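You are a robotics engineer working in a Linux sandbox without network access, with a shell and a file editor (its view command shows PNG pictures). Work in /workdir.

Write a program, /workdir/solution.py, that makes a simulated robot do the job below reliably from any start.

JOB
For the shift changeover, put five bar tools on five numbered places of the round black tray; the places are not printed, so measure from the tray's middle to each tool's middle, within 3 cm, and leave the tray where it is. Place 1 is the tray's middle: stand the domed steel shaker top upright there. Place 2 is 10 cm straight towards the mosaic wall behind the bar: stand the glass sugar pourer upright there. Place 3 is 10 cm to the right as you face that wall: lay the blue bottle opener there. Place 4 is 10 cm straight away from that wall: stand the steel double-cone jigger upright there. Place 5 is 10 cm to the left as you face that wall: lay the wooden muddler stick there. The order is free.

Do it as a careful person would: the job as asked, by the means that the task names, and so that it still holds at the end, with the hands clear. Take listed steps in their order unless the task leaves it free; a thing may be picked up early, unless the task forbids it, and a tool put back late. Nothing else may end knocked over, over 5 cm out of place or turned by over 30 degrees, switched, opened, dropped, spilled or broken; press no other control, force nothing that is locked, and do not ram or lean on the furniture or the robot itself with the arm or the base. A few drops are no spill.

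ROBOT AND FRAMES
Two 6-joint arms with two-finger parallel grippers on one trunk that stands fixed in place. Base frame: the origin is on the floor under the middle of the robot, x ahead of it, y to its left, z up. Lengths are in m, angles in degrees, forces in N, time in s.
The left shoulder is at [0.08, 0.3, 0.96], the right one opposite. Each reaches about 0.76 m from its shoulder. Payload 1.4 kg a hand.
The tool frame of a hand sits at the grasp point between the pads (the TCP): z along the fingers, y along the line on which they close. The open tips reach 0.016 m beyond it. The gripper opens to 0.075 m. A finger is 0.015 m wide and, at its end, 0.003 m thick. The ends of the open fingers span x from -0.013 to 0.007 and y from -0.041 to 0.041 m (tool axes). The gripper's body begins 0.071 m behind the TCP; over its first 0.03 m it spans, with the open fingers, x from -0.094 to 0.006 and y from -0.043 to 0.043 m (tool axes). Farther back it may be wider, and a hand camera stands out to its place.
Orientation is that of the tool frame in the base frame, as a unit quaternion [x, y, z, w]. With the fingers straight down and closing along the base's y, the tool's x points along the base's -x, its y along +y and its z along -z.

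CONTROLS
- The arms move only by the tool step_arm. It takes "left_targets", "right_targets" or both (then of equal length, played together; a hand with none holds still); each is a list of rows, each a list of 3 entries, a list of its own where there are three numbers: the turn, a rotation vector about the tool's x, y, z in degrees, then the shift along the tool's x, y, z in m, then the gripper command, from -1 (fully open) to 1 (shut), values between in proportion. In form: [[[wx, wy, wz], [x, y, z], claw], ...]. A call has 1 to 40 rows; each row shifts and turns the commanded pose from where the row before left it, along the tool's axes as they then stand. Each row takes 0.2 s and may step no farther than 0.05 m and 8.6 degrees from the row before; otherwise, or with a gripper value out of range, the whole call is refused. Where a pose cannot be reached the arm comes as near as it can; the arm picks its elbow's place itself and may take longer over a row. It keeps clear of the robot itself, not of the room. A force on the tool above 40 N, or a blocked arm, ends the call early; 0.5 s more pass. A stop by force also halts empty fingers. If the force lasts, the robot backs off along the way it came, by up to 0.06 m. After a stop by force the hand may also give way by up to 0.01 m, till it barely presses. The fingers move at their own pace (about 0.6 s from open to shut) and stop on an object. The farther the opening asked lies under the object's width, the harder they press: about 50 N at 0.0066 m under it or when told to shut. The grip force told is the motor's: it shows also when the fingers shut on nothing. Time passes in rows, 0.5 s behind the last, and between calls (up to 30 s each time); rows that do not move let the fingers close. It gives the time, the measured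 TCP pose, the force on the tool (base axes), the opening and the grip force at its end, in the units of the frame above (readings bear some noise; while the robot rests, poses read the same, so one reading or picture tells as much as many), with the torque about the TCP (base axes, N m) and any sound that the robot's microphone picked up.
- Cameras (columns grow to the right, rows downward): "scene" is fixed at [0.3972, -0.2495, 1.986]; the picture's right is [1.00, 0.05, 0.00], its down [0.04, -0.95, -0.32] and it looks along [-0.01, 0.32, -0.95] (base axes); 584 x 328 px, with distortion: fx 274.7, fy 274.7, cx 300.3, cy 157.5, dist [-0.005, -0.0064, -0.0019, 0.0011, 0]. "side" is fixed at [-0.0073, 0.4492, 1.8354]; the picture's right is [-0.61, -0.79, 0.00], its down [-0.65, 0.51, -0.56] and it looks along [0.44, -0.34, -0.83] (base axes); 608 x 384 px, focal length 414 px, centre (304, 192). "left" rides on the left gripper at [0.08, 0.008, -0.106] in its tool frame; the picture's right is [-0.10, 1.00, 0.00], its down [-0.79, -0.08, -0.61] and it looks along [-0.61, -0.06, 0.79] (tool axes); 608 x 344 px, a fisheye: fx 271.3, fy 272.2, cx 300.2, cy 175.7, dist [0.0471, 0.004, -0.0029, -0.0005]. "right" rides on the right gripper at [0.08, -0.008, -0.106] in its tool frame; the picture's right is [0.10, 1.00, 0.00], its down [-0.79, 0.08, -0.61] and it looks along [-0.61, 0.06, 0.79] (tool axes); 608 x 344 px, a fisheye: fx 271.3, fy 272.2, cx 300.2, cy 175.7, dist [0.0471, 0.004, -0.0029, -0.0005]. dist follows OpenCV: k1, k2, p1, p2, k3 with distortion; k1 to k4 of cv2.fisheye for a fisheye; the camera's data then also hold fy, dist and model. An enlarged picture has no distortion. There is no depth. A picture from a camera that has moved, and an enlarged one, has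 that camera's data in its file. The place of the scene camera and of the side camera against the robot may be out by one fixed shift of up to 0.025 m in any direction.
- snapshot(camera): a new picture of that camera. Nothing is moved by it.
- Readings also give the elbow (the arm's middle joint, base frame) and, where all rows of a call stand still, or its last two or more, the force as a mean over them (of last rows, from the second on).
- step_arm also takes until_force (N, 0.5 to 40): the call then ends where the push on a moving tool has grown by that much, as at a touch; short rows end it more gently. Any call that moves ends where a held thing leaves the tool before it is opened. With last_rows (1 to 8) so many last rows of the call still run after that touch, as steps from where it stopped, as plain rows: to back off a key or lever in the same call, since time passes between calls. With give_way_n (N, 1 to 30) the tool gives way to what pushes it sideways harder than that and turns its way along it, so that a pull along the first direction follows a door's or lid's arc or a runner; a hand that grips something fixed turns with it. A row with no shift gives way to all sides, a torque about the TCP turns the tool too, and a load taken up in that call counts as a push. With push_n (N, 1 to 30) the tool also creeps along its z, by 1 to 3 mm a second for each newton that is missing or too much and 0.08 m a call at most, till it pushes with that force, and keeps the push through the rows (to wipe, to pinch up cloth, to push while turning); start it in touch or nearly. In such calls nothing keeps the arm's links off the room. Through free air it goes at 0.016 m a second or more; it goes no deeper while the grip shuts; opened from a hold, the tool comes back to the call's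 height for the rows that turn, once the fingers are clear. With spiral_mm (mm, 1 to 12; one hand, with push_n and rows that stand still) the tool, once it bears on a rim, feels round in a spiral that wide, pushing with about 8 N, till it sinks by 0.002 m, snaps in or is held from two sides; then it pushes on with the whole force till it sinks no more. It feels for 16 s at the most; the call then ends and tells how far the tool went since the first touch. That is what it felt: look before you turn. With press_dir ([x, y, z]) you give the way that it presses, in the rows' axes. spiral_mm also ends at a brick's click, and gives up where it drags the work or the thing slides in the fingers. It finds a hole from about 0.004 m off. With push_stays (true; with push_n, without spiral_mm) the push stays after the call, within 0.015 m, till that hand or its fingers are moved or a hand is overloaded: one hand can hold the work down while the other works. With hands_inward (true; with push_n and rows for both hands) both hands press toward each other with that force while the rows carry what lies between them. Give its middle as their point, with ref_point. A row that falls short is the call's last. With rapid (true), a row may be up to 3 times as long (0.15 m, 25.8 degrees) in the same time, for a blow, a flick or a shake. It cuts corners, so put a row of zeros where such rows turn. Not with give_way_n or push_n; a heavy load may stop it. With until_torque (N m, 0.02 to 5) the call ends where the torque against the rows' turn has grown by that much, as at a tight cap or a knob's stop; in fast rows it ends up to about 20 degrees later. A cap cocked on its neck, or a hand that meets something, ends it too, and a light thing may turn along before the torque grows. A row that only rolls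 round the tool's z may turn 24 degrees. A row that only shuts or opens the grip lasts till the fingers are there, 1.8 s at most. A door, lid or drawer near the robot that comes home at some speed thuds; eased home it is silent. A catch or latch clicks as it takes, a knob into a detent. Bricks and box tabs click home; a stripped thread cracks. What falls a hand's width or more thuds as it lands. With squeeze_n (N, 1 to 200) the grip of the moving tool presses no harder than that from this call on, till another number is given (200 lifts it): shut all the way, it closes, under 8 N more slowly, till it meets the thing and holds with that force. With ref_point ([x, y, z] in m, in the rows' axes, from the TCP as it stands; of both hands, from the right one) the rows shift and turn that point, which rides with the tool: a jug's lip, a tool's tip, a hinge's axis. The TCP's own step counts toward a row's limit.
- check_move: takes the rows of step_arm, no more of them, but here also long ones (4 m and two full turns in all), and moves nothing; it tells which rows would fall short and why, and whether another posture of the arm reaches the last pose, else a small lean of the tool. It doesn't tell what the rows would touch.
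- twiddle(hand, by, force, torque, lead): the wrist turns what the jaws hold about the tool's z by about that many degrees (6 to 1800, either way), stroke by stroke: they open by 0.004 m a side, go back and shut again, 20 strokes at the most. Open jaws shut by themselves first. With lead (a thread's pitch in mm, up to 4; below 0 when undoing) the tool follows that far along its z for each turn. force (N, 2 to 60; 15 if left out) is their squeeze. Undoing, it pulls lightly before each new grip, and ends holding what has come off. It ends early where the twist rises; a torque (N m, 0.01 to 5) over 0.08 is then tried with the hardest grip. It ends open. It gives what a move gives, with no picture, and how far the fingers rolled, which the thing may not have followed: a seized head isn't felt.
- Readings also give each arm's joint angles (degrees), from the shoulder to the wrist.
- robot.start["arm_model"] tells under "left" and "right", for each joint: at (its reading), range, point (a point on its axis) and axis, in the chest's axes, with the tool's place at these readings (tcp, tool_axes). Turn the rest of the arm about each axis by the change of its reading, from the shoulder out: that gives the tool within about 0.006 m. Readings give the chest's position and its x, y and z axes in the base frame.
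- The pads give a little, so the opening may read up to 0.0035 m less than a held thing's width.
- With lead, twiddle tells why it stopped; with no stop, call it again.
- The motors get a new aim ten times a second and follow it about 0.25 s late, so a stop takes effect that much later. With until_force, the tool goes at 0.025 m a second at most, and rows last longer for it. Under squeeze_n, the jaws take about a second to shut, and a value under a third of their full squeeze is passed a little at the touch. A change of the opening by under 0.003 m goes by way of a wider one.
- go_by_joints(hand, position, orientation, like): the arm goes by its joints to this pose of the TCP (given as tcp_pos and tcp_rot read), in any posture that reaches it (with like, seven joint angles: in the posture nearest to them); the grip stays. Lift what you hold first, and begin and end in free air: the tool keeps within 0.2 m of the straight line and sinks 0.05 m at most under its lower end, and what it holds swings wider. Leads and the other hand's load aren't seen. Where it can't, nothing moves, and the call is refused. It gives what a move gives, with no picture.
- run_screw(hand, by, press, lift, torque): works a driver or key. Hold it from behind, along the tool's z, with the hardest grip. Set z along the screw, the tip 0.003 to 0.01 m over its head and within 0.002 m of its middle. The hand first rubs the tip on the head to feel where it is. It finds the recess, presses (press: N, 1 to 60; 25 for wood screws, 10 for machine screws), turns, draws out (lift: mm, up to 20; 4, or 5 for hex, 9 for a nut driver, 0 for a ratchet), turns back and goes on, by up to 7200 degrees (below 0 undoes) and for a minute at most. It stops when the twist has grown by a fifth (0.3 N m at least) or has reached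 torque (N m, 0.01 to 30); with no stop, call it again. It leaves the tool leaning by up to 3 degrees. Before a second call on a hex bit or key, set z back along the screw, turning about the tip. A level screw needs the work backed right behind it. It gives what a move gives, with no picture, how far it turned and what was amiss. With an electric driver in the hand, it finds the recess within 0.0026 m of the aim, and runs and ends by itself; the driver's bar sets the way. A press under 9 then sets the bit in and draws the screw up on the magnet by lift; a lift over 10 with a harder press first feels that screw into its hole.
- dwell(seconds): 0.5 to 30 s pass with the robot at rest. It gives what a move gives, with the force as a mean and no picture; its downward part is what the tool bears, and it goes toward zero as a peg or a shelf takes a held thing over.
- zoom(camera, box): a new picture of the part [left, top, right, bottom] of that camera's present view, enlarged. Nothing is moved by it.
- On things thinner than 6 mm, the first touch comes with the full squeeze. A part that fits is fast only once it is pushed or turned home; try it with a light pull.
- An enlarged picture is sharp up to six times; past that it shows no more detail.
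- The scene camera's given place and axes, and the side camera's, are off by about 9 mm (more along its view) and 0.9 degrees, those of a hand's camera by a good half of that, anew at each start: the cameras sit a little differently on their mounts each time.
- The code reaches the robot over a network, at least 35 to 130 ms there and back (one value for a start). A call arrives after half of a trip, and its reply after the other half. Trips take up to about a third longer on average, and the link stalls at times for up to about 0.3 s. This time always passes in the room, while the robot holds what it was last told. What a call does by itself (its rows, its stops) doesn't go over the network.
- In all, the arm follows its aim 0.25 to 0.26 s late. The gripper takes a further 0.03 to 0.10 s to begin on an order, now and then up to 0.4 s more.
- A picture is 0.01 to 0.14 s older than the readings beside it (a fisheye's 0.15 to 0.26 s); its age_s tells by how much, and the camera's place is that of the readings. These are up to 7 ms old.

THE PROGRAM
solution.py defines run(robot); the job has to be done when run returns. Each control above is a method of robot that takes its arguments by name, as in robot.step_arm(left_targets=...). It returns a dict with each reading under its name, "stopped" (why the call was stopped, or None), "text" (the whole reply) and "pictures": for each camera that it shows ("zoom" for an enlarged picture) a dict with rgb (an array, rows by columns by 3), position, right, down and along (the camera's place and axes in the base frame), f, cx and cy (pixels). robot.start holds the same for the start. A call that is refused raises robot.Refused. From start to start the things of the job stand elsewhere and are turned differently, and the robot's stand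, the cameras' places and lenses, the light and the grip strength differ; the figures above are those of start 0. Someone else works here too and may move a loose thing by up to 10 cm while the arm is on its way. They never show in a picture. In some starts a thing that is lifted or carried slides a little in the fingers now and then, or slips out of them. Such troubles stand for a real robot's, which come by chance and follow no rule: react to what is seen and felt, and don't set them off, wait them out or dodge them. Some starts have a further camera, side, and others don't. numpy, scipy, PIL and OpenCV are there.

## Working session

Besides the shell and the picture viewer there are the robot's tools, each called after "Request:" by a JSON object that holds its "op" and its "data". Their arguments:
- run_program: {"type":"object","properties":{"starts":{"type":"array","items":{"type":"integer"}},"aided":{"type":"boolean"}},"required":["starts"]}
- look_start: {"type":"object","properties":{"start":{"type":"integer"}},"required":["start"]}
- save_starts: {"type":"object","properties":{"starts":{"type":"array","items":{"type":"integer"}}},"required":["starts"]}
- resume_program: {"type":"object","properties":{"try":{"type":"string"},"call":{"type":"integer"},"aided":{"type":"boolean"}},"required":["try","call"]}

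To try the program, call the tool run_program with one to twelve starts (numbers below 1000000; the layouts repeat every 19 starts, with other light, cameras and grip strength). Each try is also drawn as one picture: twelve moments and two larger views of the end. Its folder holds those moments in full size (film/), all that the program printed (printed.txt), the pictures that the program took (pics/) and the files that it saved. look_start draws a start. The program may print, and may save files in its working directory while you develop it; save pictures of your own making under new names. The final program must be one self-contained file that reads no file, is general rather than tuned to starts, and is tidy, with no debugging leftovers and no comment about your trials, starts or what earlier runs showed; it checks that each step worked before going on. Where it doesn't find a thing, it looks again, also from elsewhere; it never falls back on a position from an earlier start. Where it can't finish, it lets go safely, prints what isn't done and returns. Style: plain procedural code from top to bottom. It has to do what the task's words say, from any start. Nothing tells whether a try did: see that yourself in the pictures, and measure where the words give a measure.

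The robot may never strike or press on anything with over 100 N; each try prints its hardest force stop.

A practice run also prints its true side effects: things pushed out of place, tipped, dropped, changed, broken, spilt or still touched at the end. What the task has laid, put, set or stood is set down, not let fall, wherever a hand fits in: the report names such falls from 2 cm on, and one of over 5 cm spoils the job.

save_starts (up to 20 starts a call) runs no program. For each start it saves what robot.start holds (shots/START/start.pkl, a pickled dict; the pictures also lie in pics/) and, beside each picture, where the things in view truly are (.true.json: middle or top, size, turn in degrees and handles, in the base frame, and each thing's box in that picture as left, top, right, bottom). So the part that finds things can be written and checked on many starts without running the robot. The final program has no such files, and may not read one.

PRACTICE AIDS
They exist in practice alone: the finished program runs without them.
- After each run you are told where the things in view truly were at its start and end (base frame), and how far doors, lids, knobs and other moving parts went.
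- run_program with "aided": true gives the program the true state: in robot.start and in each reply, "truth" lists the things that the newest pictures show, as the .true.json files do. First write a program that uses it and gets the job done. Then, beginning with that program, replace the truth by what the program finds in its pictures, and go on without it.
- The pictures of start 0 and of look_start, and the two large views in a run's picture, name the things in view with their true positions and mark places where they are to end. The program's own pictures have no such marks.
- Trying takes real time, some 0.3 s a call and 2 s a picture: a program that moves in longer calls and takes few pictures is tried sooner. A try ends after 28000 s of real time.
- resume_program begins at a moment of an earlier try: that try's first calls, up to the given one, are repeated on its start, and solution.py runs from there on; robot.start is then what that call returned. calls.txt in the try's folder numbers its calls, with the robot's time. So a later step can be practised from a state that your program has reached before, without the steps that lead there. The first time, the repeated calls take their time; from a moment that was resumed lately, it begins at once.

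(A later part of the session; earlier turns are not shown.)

View /workdir/runs/017_start5/film.png

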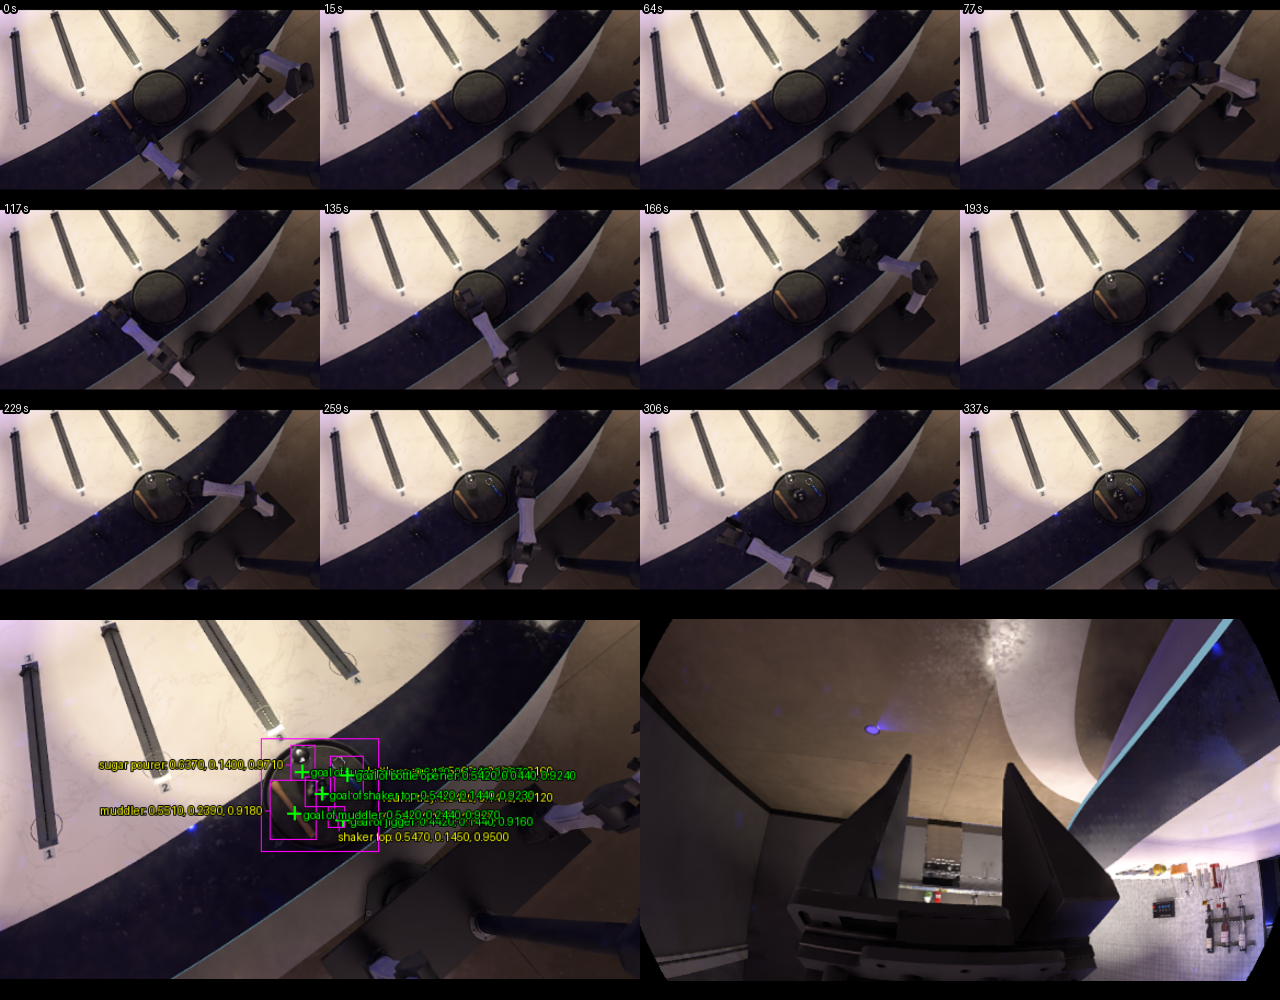

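```bash
cd /workdir/src; wc -l *.py; cat a_head.py b_vision.py
```

```text
   93 a_head.py
  256 b_vision.py
    7 build.py
  207 c_find.py
  317 d_plan.py
  294 e_move.py
 1174 total
"""Lays five bar tools on their places of the round tray.

The scene camera finds the things by their outlines, the hand cameras calibrate it and
guide each grasp, and a small planner picks hand, grasp, order and way for each tool.
Lengths are in metres, angles in radians unless a name or a row of step_arm says degrees.
"""
import itertools

import cv2
import numpy as np
from scipy.spatial.transform import Rotation

UP = np.array([0.0, 0.0, 1.0])
WALLWARD = np.array([1.0, 0.0, 0.0])
LEFTWARD = np.cross(UP, WALLWARD)

# ---------------------------------------------------------------- the job and its things

TRAY, SHAKER, POURER, OPENER, JIGGER, MUDDLER = (
    "tray", "shaker top", "sugar pourer", "bottle opener", "jigger", "muddler")
PLACES = {SHAKER: 0.0 * WALLWARD, POURER: 0.1 * WALLWARD, OPENER: -0.1 * LEFTWARD,
          JIGGER: -0.1 * WALLWARD, MUDDLER: 0.1 * LEFTWARD}
STANDING = (POURER, SHAKER, JIGGER)
LYING = (MUDDLER, OPENER)

COUNTER = 0.9
COUNTER_AREA = ((0.30, 0.90), (-0.62, 0.80))
TRAY_FLOOR, TRAY_TOP = COUNTER + 0.004, COUNTER + 0.024
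TRAY_INSIDE, TRAY_OUTSIDE = 0.1605, 0.175

# Each thing as a turned profile: distance along its axis from its middle, radius,
# and whether that circle shows as a line even where it is no silhouette.
PROFILES = {name: np.array(rows) for name, rows in {
    TRAY: [(-0.012, 0.163, 0), (0.011, 0.175, 1)],
    JIGGER: [(-0.044, 0.0188, 0), (-0.009, 0.0088, 1), (0.044, 0.0212, 1)],
    SHAKER: [(-0.0465, 0.039, 0), (-0.0375, 0.039, 0), (-0.0335, 0.0425, 0), (-0.0185, 0.0385, 0),
             (-0.0085, 0.034, 0), (0.0075, 0.022, 0), (0.0155, 0.0225, 1), (0.0415, 0.0222, 1),
             (0.0465, 0.008, 0)],
    POURER: [(-0.0675, 0.031, 0), (0.018, 0.031, 1), (0.0325, 0.031, 0), (0.0465, 0.028, 1),
             (0.0595, 0.0275, 1), (0.0675, 0.008, 0)],
    MUDDLER: [(-0.1025, 0.008, 0), (-0.095, 0.012, 0), (-0.022, 0.010, 0), (0.02, 0.0092, 0),
              (0.064, 0.011, 0), (0.095, 0.014, 0), (0.1025, 0.0135, 0)],
    OPENER: [(-0.07, 0.006, 0), (-0.06, 0.011, 0), (-0.034, 0.0115, 0), (0.018, 0.0075, 0)],
}.items()}
# Half of the opener's flat ring: along the axis, across it.
OPENER_RING = np.array([(0.028, 0.008), (0.036, 0.0205), (0.064, 0.0205), (0.07, 0.013), (0.07, 0.0)])

# ---------------------------------------------------------------- the robot

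SIDES = {"left": 1.0, "right": -1.0}
# Edges of one open finger as the hand's camera sees them, in the tool frame.
FINGER_EDGES = np.array([(7.7, 60.5, -55.0), (7.5, 56.4, -43.7), (7.1, 43.8, -12.3), (7.2, 39.8, 10.8),
                         (7.3, 37.6, 15.2), (-4.2, 37.6, 14.6), (-14.0, 37.6, 5.2), (-25.7, 37.8, -10.8),
                         (-39.7, 37.9, -31.4)]) / 1000
FINGERS = "fingers"

SHOULDER_AXIS, SHOULDER_OUT = np.array([0.06, 0.3, 0.96]), 0.02
UPPER_ARM, FOREARM, FOREARM_BEND, WRIST = 0.264, 0.2522, np.radians(13.76), 0.0739
WRIST_IN_TOOL = np.array([-0.044, 0.0, -0.1666])
JOINT_LOW = np.radians([-148, -88, 24, -88, -88, -118])
JOINT_HIGH = np.radians([148, 118, 175, 88, 88, 118])
JOINT_STIFFNESS = np.array([80, 77, 135, 14, 14, 14])
# How far the joints are likely to be from their readings; in the home posture that does not shift the tool.
LIKELY_JOINT_OFFSETS = np.radians([0.4, 0.45, 0.3, 2.3, 1.3, 2.2])
HOME = np.radians([0, 5, 87.5, 87.5, 0, 0])
MOST_TRIM = np.radians([1.5, 2, 2.5, 5, 3, 3])
PARKED = np.radians([85, -10, 85, 68, 0, 0])
FULL_OPENING = 0.075

# Balls (x, y, z, radius in the tool frame) that cover one shut finger, and the rest of the hand.
FINGER_BALLS = np.array([(2, 2, 12, 4), (-5, 2, 10, 4), (2, 3, 2, 5), (-12, 2, 0, 4), (1, 4, -12, 6), (-20, 3, -11, 5),
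                         (-1, 7, -26, 8), (-15, 6, -25, 7), (-32, 4, -26, 6), (-4, 11, -42, 11), (-24, 9, -42, 10),
                         (-46, 7, -42, 9), (-5, 13, -58, 12), (-32, 12, -58, 12), (-60, 10, -58, 12)]) / 1000
HAND_BALLS = np.array([(x, y, -86, 19) for x in (-10, -44, -78) for y in (-36, -12, 12, 36)]
                      + [(-44, 0, -120, 42), (-44, 0, -165, 45), (10, 0, -122, 13), (35, 0, -122, 13),
                         (58, 0, -122, 13), (84, 8, -118, 17), (84, -8, -118, 17)]) / 1000

# ---------------------------------------------------------------- how the things are handled

# Where along its axis each thing is gripped, from its middle, and how far the fingers open round it.
GRIP_AT = {POURER: 0.052, SHAKER: 0.027, JIGGER: 0.028, MUDDLER: 0.0, OPENER: -0.026}
OPENING = {POURER: 0.075, SHAKER: 0.075, JIGGER: 0.07, MUDDLER: 0.046, OPENER: 0.046}
# Ways to come at a lying tool: degrees askew (the closing fingers turn it), opening and cost.
ROD_APPROACHES = np.array([(0, 0.052, 0), (0, 0.038, 1), (0, 0.03, 4), (-15, 0.056, 1), (15, 0.056, 1),
                           (-30, 0.064, 4), (30, 0.064, 4), (-42, 0.075, 8), (42, 0.075, 8)])
STAND_OFF, LIFT = 0.07, 0.02
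COST_OF_SETTING_ASIDE, COST_OF_TOUCHING, COST_OF_FAILING = 6.0, 70.0, 1000.0
WEIGHT = {POURER: 5.5, SHAKER: 1.0, JIGGER: 0.8, MUDDLER: 0.8, OPENER: 0.8}
# The least and the greatest opening at which the shut fingers hold the thing.
HELD_WIDTH = {POURER: (0.045, 0.071), SHAKER: (0.035, 0.055), JIGGER: (0.022, 0.048), MUDDLER: (0.012, 0.03),
              OPENER: (0.011, 0.03)}
FOUND_SCORE, SEEN_SCORE = 0.55, 0.25
GOOD_ENOUGH, ALLOWED = 0.018, 0.03


# ---------------------------------------------------------------- geometry

def turn(vector):
    return Rotation.from_rotvec(vector.reshape(-1, 3)).as_matrix().reshape(vector.shape + (3,))


def unit(v):
    return v / (np.linalg.norm(v, axis=-1, keepdims=True) + 1e-12)


def level(yaw):
    return np.stack([np.cos(yaw), np.sin(yaw), 0.0 * yaw], -1)


def yaw_of(v):
    return np.arctan2(v[..., 1], v[..., 0])


def apart(a, b):
    """Distance as seen from above."""
    return np.linalg.norm((a - b)[..., :2], axis=-1)


def polyline(corners, gap):
    """Points and tangents along straight pieces."""
    points, tangents = [], []
    for a, b in zip(corners, corners[1:]):
        count = max(1, int(np.linalg.norm(b - a) / gap))
        points.append(a + (np.arange(count)[:, None] + 0.5) / count * (b - a))
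        tangents.append(np.tile(unit(b - a), (count, 1)))
    return np.vstack(points), np.vstack(tangents)


def circle(centre, radius, gap):
    """Points and tangents of a level circle."""
    angles = np.linspace(0, 2 * np.pi, max(8, int(2 * np.pi * radius / gap)), endpoint=False)
    return centre + radius * level(angles), level(angles + np.pi / 2)


def ends_of(name):
    """Where a thing begins and ends along its axis."""
    return PROFILES[name][0, 0], -PROFILES[name][0, 0]


def radius_of(name):
    return OPENER_RING[:, 1].max() if name == OPENER else PROFILES[name][:, 1].max()


def gap_to(name, thing, spots):
    """Roughly how far spots lie from a thing, as seen from above."""
    along = np.clip(((spots - thing["middle"]) * (1, 1, 0)) @ thing["axis"], *ends_of(name))
    return apart(spots, thing["middle"] + along[..., None] * thing["axis"]) - radius_of(name)


def resting(name, spot, axis, floor):
    """The thing as it rests on a floor above the given spot, standing or lying."""
    profile = PROFILES[name]
    height = -profile[0, 0] if axis[2] > 0.5 else profile[:, 1].max()
    return {"middle": np.array([spot[0], spot[1], floor + height]), "axis": axis}


def floor_at(spot, things, name):
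    on_tray = name != TRAY and TRAY in things and apart(spot, things[TRAY]["middle"]) < TRAY_INSIDE
    return TRAY_FLOOR if on_tray else COUNTER


# ---------------------------------------------------------------- pictures

def project(picture, points):
    offset = points - picture["position"]
    x, y, z = offset @ picture["right"], offset @ picture["down"], offset @ picture["along"]
    if picture.get("model") == "fisheye":
        r = np.hypot(x, y) + 1e-9
        angle = np.arctan2(r, z)
        scale = angle * np.polyval([*picture["dist"][::-1], 1.0], angle ** 2) / r
    else:
        scale = 1.0 / np.maximum(z, 1e-3)
    return np.stack([picture["cx"] + picture["f"] * x * scale,
                     picture["cy"] + picture.get("fy", picture["f"]) * y * scale], -1)


def moved_camera(picture, pivot, rotation, shift):
    turned = {key: rotation @ picture[key] for key in ("right", "down", "along")}
    return {**picture, **turned, "position": pivot + rotation @ (picture["position"] - pivot) + shift}


def in_frame(picture, origin, axes):
    """The picture with its camera given in another frame."""
    return moved_camera(picture, origin, axes.T, -origin)


def features(rgb):
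    """Layers of a picture: edge direction and clearness, texture, sharp gradients and colour."""
    colour = cv2.GaussianBlur(np.log(rgb.astype(np.float32) + 12), (0, 0), 0.9)
    gx, gy = cv2.Scharr(colour, -1, 1, 0) / 32, cv2.Scharr(colour, -1, 0, 1) / 32
    sharp = np.dstack([(gx * gx - gy * gy).mean(2), 2 * (gx * gy).mean(2), (gx * gx + gy * gy).mean(2)])
    pooled = cv2.GaussianBlur(sharp, (0, 0), 1.0)
    grain = np.median(pooled[..., 2]) + 1e-6
    return {"edges": pooled[..., :2] / (pooled[..., 2:] + 3 * grain), "sharp": sharp / grain,
            "texture": np.sqrt(pooled[..., 2]), "colour": colour,
            "seen": np.pad(np.ones(np.subtract(rgb.shape[:2], 4), np.float32), 2)}


def joined(tiles):
    """One picture with features from enlarged parts of the same camera's view."""
    f = tiles[0]["f"]
    corners = np.array([(np.array([(0, 0), tile["rgb"].shape[1::-1]]) - (tile["cx"], tile["cy"])) * f / tile["f"]
                        for tile in tiles]).reshape(-1, 2)
    centre, size = -corners.min(0), np.ptp(corners, axis=0).astype(int)
    whole = {}
    for tile in tiles:
        k = f / tile["f"]
        warp = np.array([[k, 0, centre[0] - k * tile["cx"]], [0, k, centre[1] - k * tile["cy"]]])
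        layers = {key: cv2.warpAffine(layer, warp, size) for key, layer in features(tile["rgb"]).items()}
        for key, layer in layers.items():
            whole.setdefault(key, layer)[layers["seen"] > 0.99] = layer[layers["seen"] > 0.99]
    return {**tiles[0], **whole, "cx": centre[0], "cy": centre[1]}


def sample(layer, pixels):
    flat = pixels.reshape(-1, pixels.shape[-2], 2).astype(np.float32)
    return cv2.remap(layer, flat, None, cv2.INTER_LINEAR).reshape(pixels.shape[:-1] + layer.shape[2:])


# ---------------------------------------------------------------- outlines

def turned_outline(profile, far, high, gap):
    """Visible lines of a turned body about z, seen from the point (far, 0, high)."""
    s, r, marked = profile.T
    sides = unit(np.column_stack([np.diff(s), -np.diff(r)]))
    faces = np.vstack([(0, -1), sides, (0, 1)])
    lines = []
    for i in range(len(s)):
        points, tangents = circle(s[i] * UP, r[i], gap)
        below, above = [out * (far * points[:, 0] / r[i] - r[i]) + up * (high - s[i]) > 0 for out, up in faces[i:i + 2]]
        shown = below | above if marked[i] else below != above
        lines.append((points[shown], tangents[shown]))
    for i, (out, up) in enumerate(sides):
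        grazing = (r[i] - up * (high - s[i]) / out) / far
        if abs(grazing) < 1:
            for angle in (np.arccos(grazing), -np.arccos(grazing)):
                lines.append(polyline([r[j] * level(angle) + s[j] * UP for j in (i, i + 1)], gap))
    points, tangents = map(np.vstack, zip(*lines))
    rays = points[:, None] + unit((far, 0, high) - points)[:, None] * np.linspace(0.004, 0.12, 20)[:, None]
    hidden = (np.hypot(rays[..., 0], rays[..., 1]) < np.interp(rays[..., 2], s, r, 0, 0) - 0.0007).any(1)
    return points[~hidden], tangents[~hidden]


def outline(name, thing, eye):
    """Points and tangents of the lines that a thing shows to an eye."""
    middle, axis = thing["middle"], thing["axis"]
    gap = 0.01 if name == TRAY else 0.003
    if name == FINGERS:
        lines = [polyline(FINGER_EDGES * (1, side, 1) + middle, 0.002) for side in (1, -1)]
    else:
        high = (eye - middle) @ axis
        across = eye - middle - high * axis
        frame = np.array([unit(across), np.cross(axis, unit(across)), axis])
        points, tangents = turned_outline(PROFILES[name], np.linalg.norm(across) + 1e-6, high, gap)
        lines = [(middle + points @ frame, tangents @ frame)]
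    if name == TRAY:
        points, tangents = circle(middle - 0.007 * UP, TRAY_INSIDE, gap)
        shown = ((eye - points) * np.cross(tangents, UP)).sum(1) < 0.5 * high
        lines += [(points[shown], tangents[shown]), circle(middle + 0.0115 * UP, TRAY_OUTSIDE - 0.005, gap)]
    if name == OPENER:
        lines += [polyline(middle + OPENER_RING @ [axis, side * np.cross(UP, axis)], gap) for side in (1, -1)]
    return tuple(map(np.vstack, zip(*lines)))


def normals_at(picture, points, tangents):
    along = unit(project(picture, points + 1e-4 * tangents) - project(picture, points))
    return np.stack([-along[..., 1], along[..., 0]], -1)


def along_normals(layer, pixels, normals):
    """How strongly an edge layer points along the normals at these pixels."""
    values = sample(layer, pixels)
    nx, ny = normals[..., 0], normals[..., 1]
    return values[..., 0] * (nx * nx - ny * ny) + values[..., 1] * 2 * nx * ny


def agreement(picture, points, tangents, shifts=np.zeros((1, 3))):
    """For each shift of the lines, from -1 to 1: how well the picture's edges follow them."""
    pixels = project(picture, points + shifts[:, None])
    seen = sample(picture["seen"], pixels)
    match = along_normals(picture["edges"], pixels, normals_at(picture, points, tangents))
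    return (match * seen).sum(1) / np.maximum(seen.sum(1), 0.45 * len(points))


def fit_score(picture, name, thing):
    return agreement(picture, *outline(name, thing, picture["position"]))[0]


def square(reach, step):
    ticks = np.arange(-reach, reach + step / 2, step)
    return np.stack(np.meshgrid(ticks, ticks, [0.0], indexing="ij"), -1).reshape(-1, 3)


def best_shift(picture, name, thing, shifts):
    """The best score among shifted copies of a thing, and that copy."""
    scores = agreement(picture, *outline(name, thing, picture["position"]), shifts)
    return scores.max(), {**thing, "middle": thing["middle"] + shifts[scores.argmax()]}


def edge_pull(picture, name, thing, blur):
    """For each outline point: pixels to the edges near it, their weight, and pixels per metre of its motion."""
    points, tangents = outline(name, thing, picture["position"])
    pixels, normals = project(picture, points), normals_at(picture, points, tangents)
    offsets = np.linspace(-2.5 * blur, 2.5 * blur, 21)
    probes = pixels[:, None] + offsets[:, None] * normals[:, None]
    strength = np.maximum(along_normals(picture["sharp"], probes, normals[:, None]), 0)
    strength = strength / (strength.max(1, keepdims=True) + 6) * sample(picture["seen"], probes)
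    strength = strength ** 2 * np.exp(-0.5 * (offsets / blur) ** 2)
    pull = strength @ offsets / (strength.sum(1) + 1e-9)
    gain = np.stack([((project(picture, points + 1e-4 * axis) - pixels) * normals).sum(1) for axis in np.eye(3)], 1)
    return points, pull, strength.max(1), gain / 1e-4


def corrected(view, fixes):
    """A view with the corrections of its camera applied; its levers turn each into a turn and a shift."""
    twist = sum((levers @ fixes[key] for key, levers in view["levers"].items()), np.zeros(6))
    return moved_camera(view, view["pivot"], turn(twist[:3]), twist[3:])


def adjust(views, things, fixes, spreads, blurs):
    """Moves things and camera corrections, in place, until the outlines lie on the pictures' edges.

    spreads names what may move, with how far it is likely to: the six numbers of a camera
    correction, or a thing's three shifts and its turn about the vertical.
    """
    ends = np.cumsum([len(spread) for spread in spreads.values()])
    slots = {key: slice(end - len(spreads[key]), end) for key, end in zip(spreads, ends)}
    stiffness = np.concatenate(list(spreads.values())) ** -2.0
    moved = np.concatenate([fixes.get(key, np.zeros(4)) for key in spreads])
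    for blur in np.repeat(blurs, 3):
        normal, slope = np.diag(stiffness), -stiffness * moved
        for view, (name, thing) in itertools.product(views, things.items()):
            points, pull, weight, gain = edge_pull(corrected(view, fixes), name, thing, blur)
            rows = np.zeros((len(points), len(moved)))
            for key in view["levers"].keys() & slots:
                rows[:, slots[key]] = -np.hstack([np.cross(points - view["pivot"], gain), gain]) @ view["levers"][key]
            if name in slots:
                rows[:, slots[name]] = np.column_stack([gain, np.cross(points - thing["middle"], gain)[:, 2]])
            weighted = rows.T * weight / (2 * blur) ** 2
            normal += weighted @ rows
            slope += weighted @ pull
        step = np.linalg.solve(normal, slope)
        moved += step
        for key, slot in slots.items():
            if key in things:
                things[key] = {"middle": things[key]["middle"] + step[slot][:3],
                               "axis": turn(step[slot][3] * UP) @ things[key]["axis"]}
            else:
                fixes[key] = fixes[key] + step[slot]
```

```bash
cd /workdir/src; cat c_find.py
```

```text
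# ---------------------------------------------------------------- finding the things

def softened(picture, blur):
    return {**picture, "edges": cv2.GaussianBlur(picture["edges"], (0, 0), blur)}


def score_map(picture, name, area, step, things):
    """The outline score of a standing thing at each spot of an area, and those spots."""
    cell = square(12 * step, step)
    xs, ys = [np.arange(low + 12 * step, high + 12 * step, 25 * step) for low, high in area]
    scores, spots = [], []
    for x, y in itertools.product(xs, ys):
        thing = resting(name, (x, y), UP, floor_at(np.array([x, y, 0]), things, name))
        scores.append(agreement(picture, *outline(name, thing, picture["position"]), cell))
        spots.append(thing["middle"] + cell)
    return [np.reshape(values, (len(xs), len(ys), 25, 25, -1)).swapaxes(1, 2).reshape(25 * len(xs), 25 * len(ys), -1)
            for values in (scores, spots)]


def peaks(scores, spots, count):
    scores, spots = scores.ravel().copy(), spots.reshape(-1, 3)
    for _ in range(count):
        best = spots[scores.argmax()]
        yield best
        scores[apart(spots, best) < 0.02] = -1


def find_tray(picture, area):
    scores, spots = score_map(softened(picture, 1.5), TRAY, area, 0.003, {})
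    tray = {"middle": next(peaks(scores, spots, 1)), "axis": UP}
    return best_shift(picture, TRAY, tray, square(0.004, 0.001))


def rod_colour(picture, name):
    """From 0 to 1: how well each pixel has the colour of the rod."""
    red, green, blue = np.moveaxis(picture["colour"], -1, 0)
    if name == MUDDLER:
        margin = np.minimum(red - green - 0.15, red - blue - 0.3)
    else:
        margin = np.minimum(green - red - 0.08, blue - green)
    return np.clip(margin / 0.06, 0, 1) * picture["seen"]


def rod_candidates(picture, name, area, things):
    """Places and directions in which a bar of the rod's colour and size lies."""
    step = 0.003
    spots = np.stack(np.meshgrid(*[np.arange(*ends, step) for ends in area], [COUNTER + 0.016], indexing="ij"), -1)[:, :, 0]
    colour = sample(rod_colour(picture, name), project(picture, spots))
    first, last = PROFILES[name][[0, -1], 0]
    offsets = square(0.12, step).reshape(81, 81, 3)
    yaws = np.radians(np.arange(0, 180, 6))
    responses = []
    for yaw in yaws:
        inside = abs(offsets @ level(yaw)) < (last - first) / 2
        across = abs(offsets @ level(yaw + np.pi / 2))
        bar, beside = inside & (across < 0.007), inside & (across > 0.016) & (across < 0.026)
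        responses.append(cv2.filter2D(colour, -1, bar / bar.sum() - beside / beside.sum(), borderType=cv2.BORDER_CONSTANT))
    response, best_yaw = np.max(responses, 0), yaws[np.argmax(responses, 0)]
    for _ in range(3):
        at = np.unravel_index(response.argmax(), response.shape)
        yield response[at], spots[at], best_yaw[at]
        response[apart(spots, spots[at]) < 0.08] = -1


def find_rod(picture, name, area, things):
    """The best place for the muddler or the opener, with a score."""
    first, last = PROFILES[name][[0, -1], 0]
    found = []
    for colour, spot, yaw in rod_candidates(picture, name, area, things):
        for axis in level(yaw + np.radians([-6, -3, 0, 3, 6, 174, 177, 180, 183, 186])):
            thing = resting(name, spot - axis * (first + last) / 2, axis, floor_at(spot, things, name))
            score, thing = best_shift(picture, name, thing, square(0.014, 0.002))
            found.append((0.6 * score + 0.4 * colour, thing))
    return max(found, key=lambda entry: entry[0])


def steel_cues(picture, name, thing):
    """What tells the steel things apart: their top ring, and the sparkle on it and inside it."""
    height, radius = PROFILES[name][PROFILES[name][:, 2] == 1][-1, :2]
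    top = thing["middle"] + height * UP
    ring, tangents = circle(top, radius, 0.0015)
    inside = project(picture, top + (ring - top) * np.resize([0.2, 0.4, 0.6, 0.75], len(ring))[:, None])
    return (agreement(picture, ring, tangents)[0],
            np.median(sample(picture["texture"], project(picture, ring))),
            sample(picture["texture"], inside).mean(), sample(picture["colour"], inside)[:, 1].mean())


def steel_score(picture, name, thing):
    ring, rim, sparkle, brightness = steel_cues(picture, name, thing)
    score = 0.6 * fit_score(picture, name, thing) + 0.4 * ring + 2 * min(rim, 0.12) - 0.3 * max(0, brightness - 4.5)
    return score - 2 * max(0, sparkle - 0.08) if name == JIGGER else score + 4 * min(sparkle - 0.1, 0)


def steel_candidates(picture, name, area, things):
    scores, spots = score_map(picture, name, area, 0.002, things)
    for other in set(things) - {TRAY, name}:
        scores[gap_to(other, things[other], spots) < 0.8 * PROFILES[name][0, 1]] = -1
    for middle in peaks(scores, spots, 10):
        yield best_shift(picture, name, {"middle": middle, "axis": UP}, square(0.002, 0.001))[1]


def find_steel(picture, name, area, things):
    """The best place for a standing thing that keeps clear of the things found so far, with a score."""
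    return max(((steel_score(picture, name, thing), thing) for thing in steel_candidates(picture, name, area, things)),
               key=lambda entry: entry[0])


def find(picture, name, area, things):
    if name == TRAY:
        return find_tray(picture, area)
    return (find_rod if name in LYING else find_steel)(picture, name, area, things)


def find_all(picture, expected):
    """The things in a picture: first where they are expected, then farther off, then anywhere."""
    things = {}
    for reach in (0.024, 0.149, None):
        for name in (TRAY, *LYING, *STANDING):
            if name not in things and (reach is None or name in expected):
                area = COUNTER_AREA if reach is None else np.add.outer(expected[name]["middle"][:2], (-reach, reach))
                score, thing = find(picture, name, area, things)
                if score > FOUND_SCORE:
                    things[name] = resting(name, thing["middle"], thing["axis"], floor_at(thing["middle"], things, name))
    return things


def find_close_up(view, name, thing):
    """The thing near where it is expected in a hand's view, with a score; its height is measured too."""
    shifts = np.vstack([square(0.026, 0.002) + z * UP for z in (-0.008, -0.004, 0, 0.004, 0.008)])
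    doubt = 0.01 * ((shifts / (0.008, 0.008, 0.004)) ** 2).sum(1)
    options = []
    for yaw in np.radians([-8, -4, 0, 4, 8] if name in LYING else [0]):
        turned = {**thing, "axis": turn(yaw * UP) @ thing["axis"]}
        scores = agreement(view, *outline(name, turned, view["position"]), shifts) - doubt
        options.append((scores.max(), {**turned, "middle": thing["middle"] + shifts[scores.argmax()]}))
    found = {name: max(options, key=lambda option: option[0])[1]}
    adjust([view], found, {}, {name: np.array([0.004, 0.004, 0.002, 0.05])}, (2.5, 1.5))
    return fit_score(view, name, found[name]), found[name]


# ---------------------------------------------------------------- calibrating the cameras

def find_fingers(views):
    """How far the open fingers lie from where the hand's camera expects them, from views in the tool frame."""
    still = {**views[0], **{key: np.mean([view[key] for view in views], 0) for key in ("edges", "sharp")}}
    shifts = np.vstack([square(0.016, 0.002) + z * UP for z in np.arange(-0.016, 0.017, 0.002)])
    found = {FINGERS: best_shift(still, FINGERS, {"middle": np.zeros(3), "axis": UP}, shifts)[1]}
    adjust([still], found, {}, {FINGERS: np.array([0.01, 0.01, 0.01, 1e-6])}, (2, 1.5))
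    return found[FINGERS]["middle"]


def in_the_room(view, fingers, pose):
    """A view from the tool frame, placed by the fingers and the hand's pose; hand and lens rim count as not seen."""
    view = {**view, "position": view["position"] - fingers}
    mask = cv2.circle(np.ones(view["seen"].shape, np.uint8), (int(view["cx"]), int(view["cy"])), 300, 0, -1)
    for side in (1, -1):
        finger = FINGER_EDGES - (0, (FULL_OPENING - view["opening"]) / 2, 0)
        body = [(0.007, 0.0, -0.06), (0.007, 0.0, -0.11), (0.007, 0.07, -0.07)]
        corners = project(view, np.vstack([finger, body]) * (1, side, 1))
        cv2.fillPoly(mask, [corners.round().astype(np.int32)], 1)
    seen = view["seen"] * (1 - cv2.dilate(mask, np.ones((9, 9), np.uint8)))
    return {**moved_camera(view, np.zeros(3), pose[1], pose[0]), "seen": seen, "pivot": pose[0]}


def rough_fix(hand, views, things, random):
    """A random search for one arm's correction, and a shift of all things, that bring the outlines near the edges."""
    lines = [[np.vstack(part)[::2] for part in zip(*[outline(name, thing, view["position"]) for name, thing in things.items()])]
             for view in views]
    spread = np.r_[1.3 * LIKELY_JOINT_OFFSETS, 0.016, 0.016, 0.016]
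    mean, covariance = np.zeros(9), np.diag(spread ** 2)
    for blur, count in zip([6] * 6 + [4] * 5 + [2.5] * 5 + [1.5] * 4, [2500] + [500] * 19):
        trials = random.multivariate_normal(mean, covariance, count)
        scores = -0.004 * ((trials / spread) ** 2).sum(1) / blur
        for view, (points, tangents) in zip(views, lines):
            twists = trials[:, :6] @ view["levers"][hand].T
            offsets = points - view["pivot"] + (trials[:, 6:] - twists[:, 3:])[:, None]
            pixels = project(view, view["pivot"] + offsets @ turn(twists[:, :3]))
            edges = cv2.GaussianBlur(view["edges"] * view["seen"][..., None], (0, 0), blur)
            scores += along_normals(edges, pixels, normals_at(view, points, tangents)).mean(1)
        best = trials[np.argsort(scores)[-50:]]
        mean, covariance = best.mean(0), 0.8 * np.cov(best.T) + 0.25 * covariance
    return mean[:6], mean[6:]


def calibrate(world, scene, hand_views):
    """Sets the scene camera's correction, the joints' offsets and the things so that all pictures agree.

    Returns how well the tray then fits the views of the hand where it fits worse.
    """
    things, fixes, spreads = world["things"], {"scene": np.zeros(6)}, {"scene": np.repeat([0.015, 0.017], 3)}
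    views = {}
    for hand, taken in hand_views.items():
        world["fingers"][hand] = find_fingers(taken)
        views[hand] = [{**in_the_room(view, world["fingers"][hand], pose_for(hand, view["joints"])),
                        "levers": {hand: offset_levers(hand, view["joints"]), (hand, index): np.eye(6)}}
                       for index, view in enumerate(taken)]
        spreads[hand] = LIKELY_JOINT_OFFSETS
        fixes[hand], shift = rough_fix(hand, views[hand], things, world["random"])
        for index in range(len(taken)):
            spreads[hand, index], fixes[hand, index] = np.repeat([0.006, 0.002], 3), np.r_[0, 0, 0, -shift]
    for name in things:
        spreads[name] = np.array([0.1, 0.1, 1e-4, 0.2 if name in LYING else 1e-6])
    adjust([scene, *itertools.chain(*views.values())], things, fixes, spreads, (4, 3, 2, 1.5))
    world["fixes"] = fixes
    return min(np.mean([fit_score(corrected(view, fixes), TRAY, things[TRAY]) for view in views[hand]]) for hand in views)
```

```bash
cd /workdir/src; cat d_plan.py
```

```text
# ---------------------------------------------------------------- the arms' geometry
# A pose is a pair (position, axes); both may be stacked.

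def tool_axes(yaw, tilt, roll=0.0):
    """Fingers tilted from straight down toward the given heading."""
    angles = np.stack(np.broadcast_arrays(yaw, np.pi - tilt, roll), -1)
    return Rotation.from_euler("ZYZ", angles.reshape(-1, 3)).as_matrix().reshape(angles.shape[:-1] + (3, 3))


def shoulder(hand):
    return SHOULDER_AXIS * (1, SIDES[hand], 1)


def pose_for(hand, joints):
    """The tool's pose at these joint angles: base, shoulder, elbow, wrist pitch, wrist swing and roll."""
    base, upper, elbow, wrist, swing, roll = np.moveaxis(joints, -1, 0)
    pitch = upper + elbow + wrist
    links = ((SHOULDER_OUT, np.pi / 2), (UPPER_ARM, upper), (FOREARM, upper + elbow - FOREARM_BEND), (WRIST, pitch))
    ahead, high = [sum(length * part(angle) for length, angle in links)[..., None] for part in (np.sin, np.cos)]
    axes = turn(base[..., None] * UP) @ turn(pitch[..., None] * (0, 1, 0)) @ turn(swing[..., None] * (-1, 0, 0))
    axes = axes @ turn(roll[..., None] * UP)
    return shoulder(hand) + ahead * level(base) + high * UP - axes @ WRIST_IN_TOOL, axes


def joints_for(hand, pose):
    """Joint angles for a pose; where it lies too far off, the elbow is straight."""
    position, axes = pose
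    wrist = position + axes @ WRIST_IN_TOOL - shoulder(hand)
    base = yaw_of(wrist)
    out, fingers = level(base), axes[..., 2]
    swing = np.arcsin(np.clip((fingers * level(base + np.pi / 2)).sum(-1), -1, 1))
    pitch = np.arctan2((fingers * out).sum(-1), fingers[..., 2]) % (2 * np.pi)
    ahead = (wrist * out).sum(-1) - SHOULDER_OUT - WRIST * np.sin(pitch)
    high = wrist[..., 2] - WRIST * np.cos(pitch)
    bend = np.arccos(np.clip((ahead ** 2 + high ** 2 - UPPER_ARM ** 2 - FOREARM ** 2) / (2 * UPPER_ARM * FOREARM), -1, 1))
    upper = np.arctan2(ahead, high) - np.arctan2(FOREARM * np.sin(bend), UPPER_ARM + FOREARM * np.cos(bend))
    x = np.cos(pitch)[..., None] * out - np.sin(pitch)[..., None] * UP
    roll = np.arctan2((axes[..., 0] * np.cross(fingers, x)).sum(-1), (axes[..., 0] * x).sum(-1))
    elbow = bend + FOREARM_BEND
    return np.stack([base, upper, elbow, pitch - upper - elbow, swing, roll], -1)


def drift(hand, offsets):
    return pose_for(hand, HOME + offsets)[0] - pose_for(hand, HOME)[0]


def true_pose_at(hand, joints, offsets):
    """Where the tool truly is while the joints read so."""
    position, axes = pose_for(hand, joints + offsets)
    return position - drift(hand, offsets), axes


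def readings_at(hand, pose, offsets):
    """What the joints read while the tool truly has this pose."""
    return joints_for(hand, (pose[0] + drift(hand, offsets), pose[1])) - offsets


def offset_levers(hand, joints):
    """How the tool turns and shifts (six rows, base axes) for a small offset of each joint (six columns)."""
    positions, axes = true_pose_at(hand, joints, 1e-5 * np.eye(7, 6, -1))
    return np.hstack([Rotation.from_matrix(axes[1:] @ axes[0].T).as_rotvec(), positions[1:] - positions[0]]).T / 1e-5


def strain(world, hand, pose):
    """The cost of true poses for the arm: it grows steeply near the limits of the joints."""
    joints = readings_at(hand, pose, world["fixes"][hand])
    room = np.minimum(joints - JOINT_LOW, JOINT_HIGH - joints) / np.radians([3, 3, 9, 3, 3, 3])
    return 2 / np.maximum(room.min(-1), 0.1) ** 2 + 0.5 * joints[..., 4] ** 2


def hand_balls(opening):
    """Balls that cover the hand at this opening; for stacked openings, stacked."""
    spread = np.multiply.outer(opening, (0, 0.5, 0, 0))[..., None, :]
    fingers = [(FINGER_BALLS + spread) * (1, side, 1, 1) for side in (1, -1)]
    return np.concatenate([*fingers, HAND_BALLS + 0 * spread], -2)


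def held_balls(name, thing, pose):
    """Balls in the tool frame that cover the surface of a held thing."""
    first, last = ends_of(name)
    profile, axis = PROFILES[name], thing["axis"]
    across = unit(np.cross(axis, (0.1, 0.2, 0.3)))
    around = turn(np.arange(8)[:, None] * np.pi / 4 * axis) @ across
    rings = [thing["middle"] + s * axis + np.interp(s, *profile[:, :2].T, right=radius_of(name)) * around
             for s in np.linspace(first, last, int((last - first) / 0.03) + 2)]
    return np.pad((np.vstack(rings) - pose[0]) @ pose[1], ((0, 0), (0, 1)), constant_values=0.002)


def placed_balls(pose, balls):
    """Centres and radii of the balls for stacked poses."""
    centres = pose[0][:, None] + balls[..., :3] @ pose[1].swapaxes(1, 2)
    return centres, np.broadcast_to(balls[..., 3], centres.shape[:2])


def nearness(name, thing, centres, radii):
    """For each set of balls, the cost of its coming near a thing; the tray stands for the counter too."""
    offset = centres - thing["middle"]
    along = offset @ thing["axis"]
    aside = np.sqrt(np.maximum(np.einsum("ijk,ijk->ij", offset, offset) - along ** 2, 0))
    beyond = np.maximum(abs(along) - ends_of(name)[1], 0)
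    if name == TRAY:
        rim = np.hypot(np.maximum(np.maximum(TRAY_INSIDE - aside, aside - TRAY_OUTSIDE), 0), beyond)
        floor = centres[..., 2] - np.where(aside < TRAY_OUTSIDE, TRAY_FLOOR, COUNTER)
        gaps = np.minimum(rim, floor + np.where(radii <= FINGER_BALLS[:, 3].max(), 0.025, 0))
    else:
        gaps = np.hypot(np.maximum(aside - np.interp(along, *envelope(name).T), 0), beyond)
    gap = (gaps - radii).min(1)
    return (np.maximum(0.035 - gap, 0) / 0.012) ** 2 + (np.maximum(0.008 - gap, 0) / 0.001) ** 2


def up_to(limit, cost):
    return np.where(cost < limit, cost, np.inf)


def envelope(name):
    """A thing's profile, filled out so that distances taken across it stay on the safe side."""
    ticks = np.linspace(*ends_of(name), 21)
    radii = np.interp(ticks, *PROFILES[name][:, :2].T, right=radius_of(name))
    return np.column_stack([ticks, [radii[abs(ticks - tick) < 0.02].max() for tick in ticks]])


def pose_cost(world, hand, pose, balls, things):
    """The cost of stacked true poses: for the arm, and for coming near anything."""
    centres, radii = placed_balls(pose, balls)
    return strain(world, hand, pose) + sum(nearness(name, thing, centres, radii) for name, thing in things.items())


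# ---------------------------------------------------------------- ways

def polar(hand, pose):
    wrist = pose[0] + pose[1] @ WRIST_IN_TOOL - shoulder(hand)
    return np.array([yaw_of(wrist), np.hypot(*wrist[:2]), wrist[2]])


def along_way(hand, way, shares):
    """Poses at these shares of a way: corners that are the wrist's polar place and the tool's turn so far."""
    start, end, corners = way
    ticks = np.linspace(0, 1, len(corners))
    bearing, far, high, turned = [np.interp(shares, ticks, column) for column in corners.T]
    axes = start[1] @ turn(turned[:, None] * Rotation.from_matrix(start[1].T @ end[1]).as_rotvec())
    return shoulder(hand) + far[:, None] * level(bearing) + high[:, None] * UP - axes @ WRIST_IN_TOOL, axes


def direct_way(hand, start, end):
    return start, end, np.array([[*polar(hand, start), 0], [*polar(hand, end), 1]])


def find_way(world, hand, start, end, balls, things):
    """The cheapest of many ways round or over the things, and whether it keeps clear of them."""
    first, last = direct_way(hand, start, end)[2]
    random = world["random"]
    best, best_cost, clear = None, np.inf, False
    for attempt in range(1500):
        if attempt >= 200 and clear:
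            break
        corners = np.array([first + share * (last - first) for share in
                            (0, random.uniform(0, 0.4), random.uniform(0.6, 1), 1)])
        corners[1:3] += min(attempt / 150, 1.0) * random.uniform((-0.1, -0.2, 0, -0.1), (0.1, 0.06, 0.2, 0.1), (2, 4))
        poses = along_way(hand, (start, end, corners), np.linspace(0, 1, 49))
        steps = np.linalg.norm(np.diff(poses[0], axis=0), axis=1)
        if steps.sum() < best_cost:
            costs = pose_cost(world, hand, poses, balls, things)
            cost = steps.sum() + 0.5 * (np.maximum(costs[1:], costs[:-1]) * (steps + 1e-4)).sum()
            if cost < best_cost:
                best, best_cost, clear = (start, end, corners), cost, costs[3:].max() < COST_OF_TOUCHING
    return best, clear


# ---------------------------------------------------------------- grasps and order

def backed(pose, distance=STAND_OFF):
    """The pose drawn back along the fingers and a little up."""
    return pose[0] + distance * unit(0.4 * UP - pose[1][..., 2]), pose[1]


def raised(pose, height=LIFT):
    return pose[0] + height * UP, pose[1]


def place_of(name, things):
    return things[TRAY]["middle"] + PLACES[name]


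def put_at(name, spot, things):
    return resting(name, spot, UP if name in STANDING else WALLWARD, floor_at(spot, things, name))


def goal_of(name, things):
    """The muddler is aimed a little inside its place, so that its ends keep off the tray's rim."""
    return put_at(name, place_of(name, things) - (0.06 * PLACES[name] if name == MUDDLER else 0.0), things)


def grips_for(name):
    """The ways to hold a thing, as columns: side, way round, how far short of its grip point, tilt and cost."""
    flips, short, steepest = ((1, -1), 0.025, 54) if name in LYING else ((1,), 0.006, 90)
    tilts = np.radians(np.arange(steepest, -10, -3))
    side, flip, short, tilt = np.array(list(itertools.product((1, -1), flips, (0, short), tilts))).T[..., None]
    return side, flip, short, tilt, 1.5 * (tilt - 0.4) ** 2 + 3.0 * (short > 0)


def stations(world, name, thing, placing):
    """All poses in which a hand may take a thing or leave it here: a row for each grip, a column for each heading."""
    side, flip, short, tilt, _ = grips_for(name)
    if name in STANDING:
        yaw, opening, cost = np.radians(np.arange(-100, 101, 10)), OPENING[name], 0.0
        forward, axis = level(yaw), UP
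    elif placing:
        slant = np.radians([0, -8, 8] * 2)
        yaw, opening, cost = yaw_of(thing["axis"]) + slant + np.repeat([0, np.pi], 3), OPENING[name], 8 * abs(slant)
        forward = level(yaw)
        axis = flip[..., None] * forward
    else:
        skew, opening, cost = ROD_APPROACHES.T
        axis, forward = thing["axis"], flip[..., None] * thing["axis"]
        yaw = yaw_of(forward) + np.radians(skew)
    axes = tool_axes(yaw, tilt)
    shape = axes.shape[:2]
    position = thing["middle"] + GRIP_AT[name] * axis - short[..., None] * forward + np.zeros(shape + (3,))
    if name in LYING:
        position[..., 2] += 0.003 + 0.016 * np.cos(tilt) + 0.007 * np.sin(abs(tilt)) - PROFILES[name][:, 1].max()
    pose = position, axes
    stages = (pose, raised(pose), backed(pose, STAND_OFF / 2), backed(pose))
    for hand, sign in SIDES.items():
        cost = cost + np.where(side == sign, up_to(3.5, np.max([strain(world, hand, stage) for stage in stages], 0)), 0)
    opening, reached = np.broadcast_to(opening, shape), np.isfinite(cost)
    balls = [placed_balls((p[reached], r[reached]), hand_balls(opening[reached])) for p, r in stages]
    return {"pose": pose, "opening": opening, "axis": np.broadcast_to(axis, position.shape), "cost": cost,
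            "reached": reached, "balls": [np.concatenate(part, 1) for part in zip(*balls)]}


def room_between(name, thing, other, other_thing):
    spine = thing["middle"] + np.linspace(*ends_of(name), 15)[:, None] * thing["axis"]
    return gap_to(other, other_thing, spine).min() - radius_of(name)


def station_costs(world, name, thing, placing, things, memory):
    """The stations for a thing and their costs among the other things; what is worked out is kept in memory."""
    key = (name, placing, thing["middle"].tobytes())
    if key not in memory:
        memory[key] = stations(world, name, thing, placing)
    table = memory[key]
    cost = table["cost"].copy()
    for other in things.keys() - {name}:
        pair = (other, things[other]["middle"].tobytes())
        if pair not in table:
            taken = placing and other != TRAY and room_between(name, thing, other, things[other]) < 0.005
            table[pair] = np.inf if taken else up_to(COST_OF_TOUCHING, nearness(other, things[other], *table["balls"]))
        cost[table["reached"]] += table[pair]
    return table, cost + grips_for(name)[4] / 2


def best_move(world, name, goal, things, memory):
    """The cheapest single grasp that takes a thing to a goal."""
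    picks, pick_costs = station_costs(world, name, things[name], False, things, memory)
    places, place_costs = station_costs(world, name, goal, True, things, memory)
    grip = (pick_costs.min(1) + place_costs.min(1)).argmin()
    pick, place = (grip, pick_costs[grip].argmin()), (grip, place_costs[grip].argmin())
    return {"cost": pick_costs[pick] + place_costs[place], "name": name,
            "hand": "left" if grips_for(name)[0][grip] > 0 else "right", "opening": picks["opening"][pick],
            "pick": tuple(part[pick] for part in picks["pose"]), "place": tuple(part[place] for part in places["pose"]),
            "goal": {"middle": goal["middle"], "axis": places["axis"][place]}}


def best_order(world, things, to_do, memory):
    """The cost and steps (name, whether to its place) of the cheapest order.

    A tool may be set aside, to make room or to change the grip; it is then left out of things.
    """
    key = (to_do, *((name, things[name]["middle"].tobytes()) for name in PLACES if name in things))
    if key in memory:
        return memory[key]
    options = [(COST_OF_FAILING * len(to_do), [])]
    for name in sorted(to_do):
        goal = goal_of(name, things)
        placed = {**things, name: goal}
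        places = station_costs(world, name, goal, True, things, memory)[1].min(1)
        if name in things:
            picks = station_costs(world, name, things[name], False, things, memory)[1].min(1)
            rest = {other: things[other] for other in things.keys() - {name}}
            steps = [((picks + places).min(), True, placed), (picks.min() + COST_OF_SETTING_ASIDE, False, rest)]
        else:
            steps = [(places.min(), True, placed)]
        for cost, final, after in steps:
            if np.isfinite(cost):
                later_cost, later = best_order(world, after, to_do - {name} if final else to_do, memory)
                options.append((cost + later_cost, [(name, final)] + later))
    memory[key] = min(options, key=lambda option: option[0])
    return memory[key]


def move_aside(world, name, things, to_do, memory):
    """The move to that free spot, on the tray or beside it, from which the rest goes best."""
    beside = [ahead * WALLWARD + aside * LEFTWARD for ahead in (-0.09, -0.02) for aside in (-0.4, -0.32, -0.25, 0.25, 0.32, 0.4)]
    moves = [best_move(world, name, put_at(name, things[TRAY]["middle"] + offset, things), things, memory)
             for offset in [0.9 * place for place in PLACES.values()] + beside]
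    for move in moves:
        if np.isfinite(move["cost"]):
            move["cost"] += best_order(world, {**things, name: move["goal"]}, to_do | {name}, memory)[0]
    return min(moves, key=lambda move: move["cost"])


def next_move(world, things, to_do):
    """The move to make now, or None if no tool can be brought nearer to its place."""
    memory = {}
    cost, steps = best_order(world, things, to_do, memory)
    if cost >= COST_OF_FAILING:
        for name in PLACES.keys() & things.keys() - to_do:
            cost, steps = min((cost, steps), best_order(world, things, to_do | {name}, memory))
    if not steps:
        return None
    name, final = steps[0]
    if final:
        return best_move(world, name, goal_of(name, things), things, memory)
    move = move_aside(world, name, things, to_do, memory)
    return move if np.isfinite(move["cost"]) else None
```

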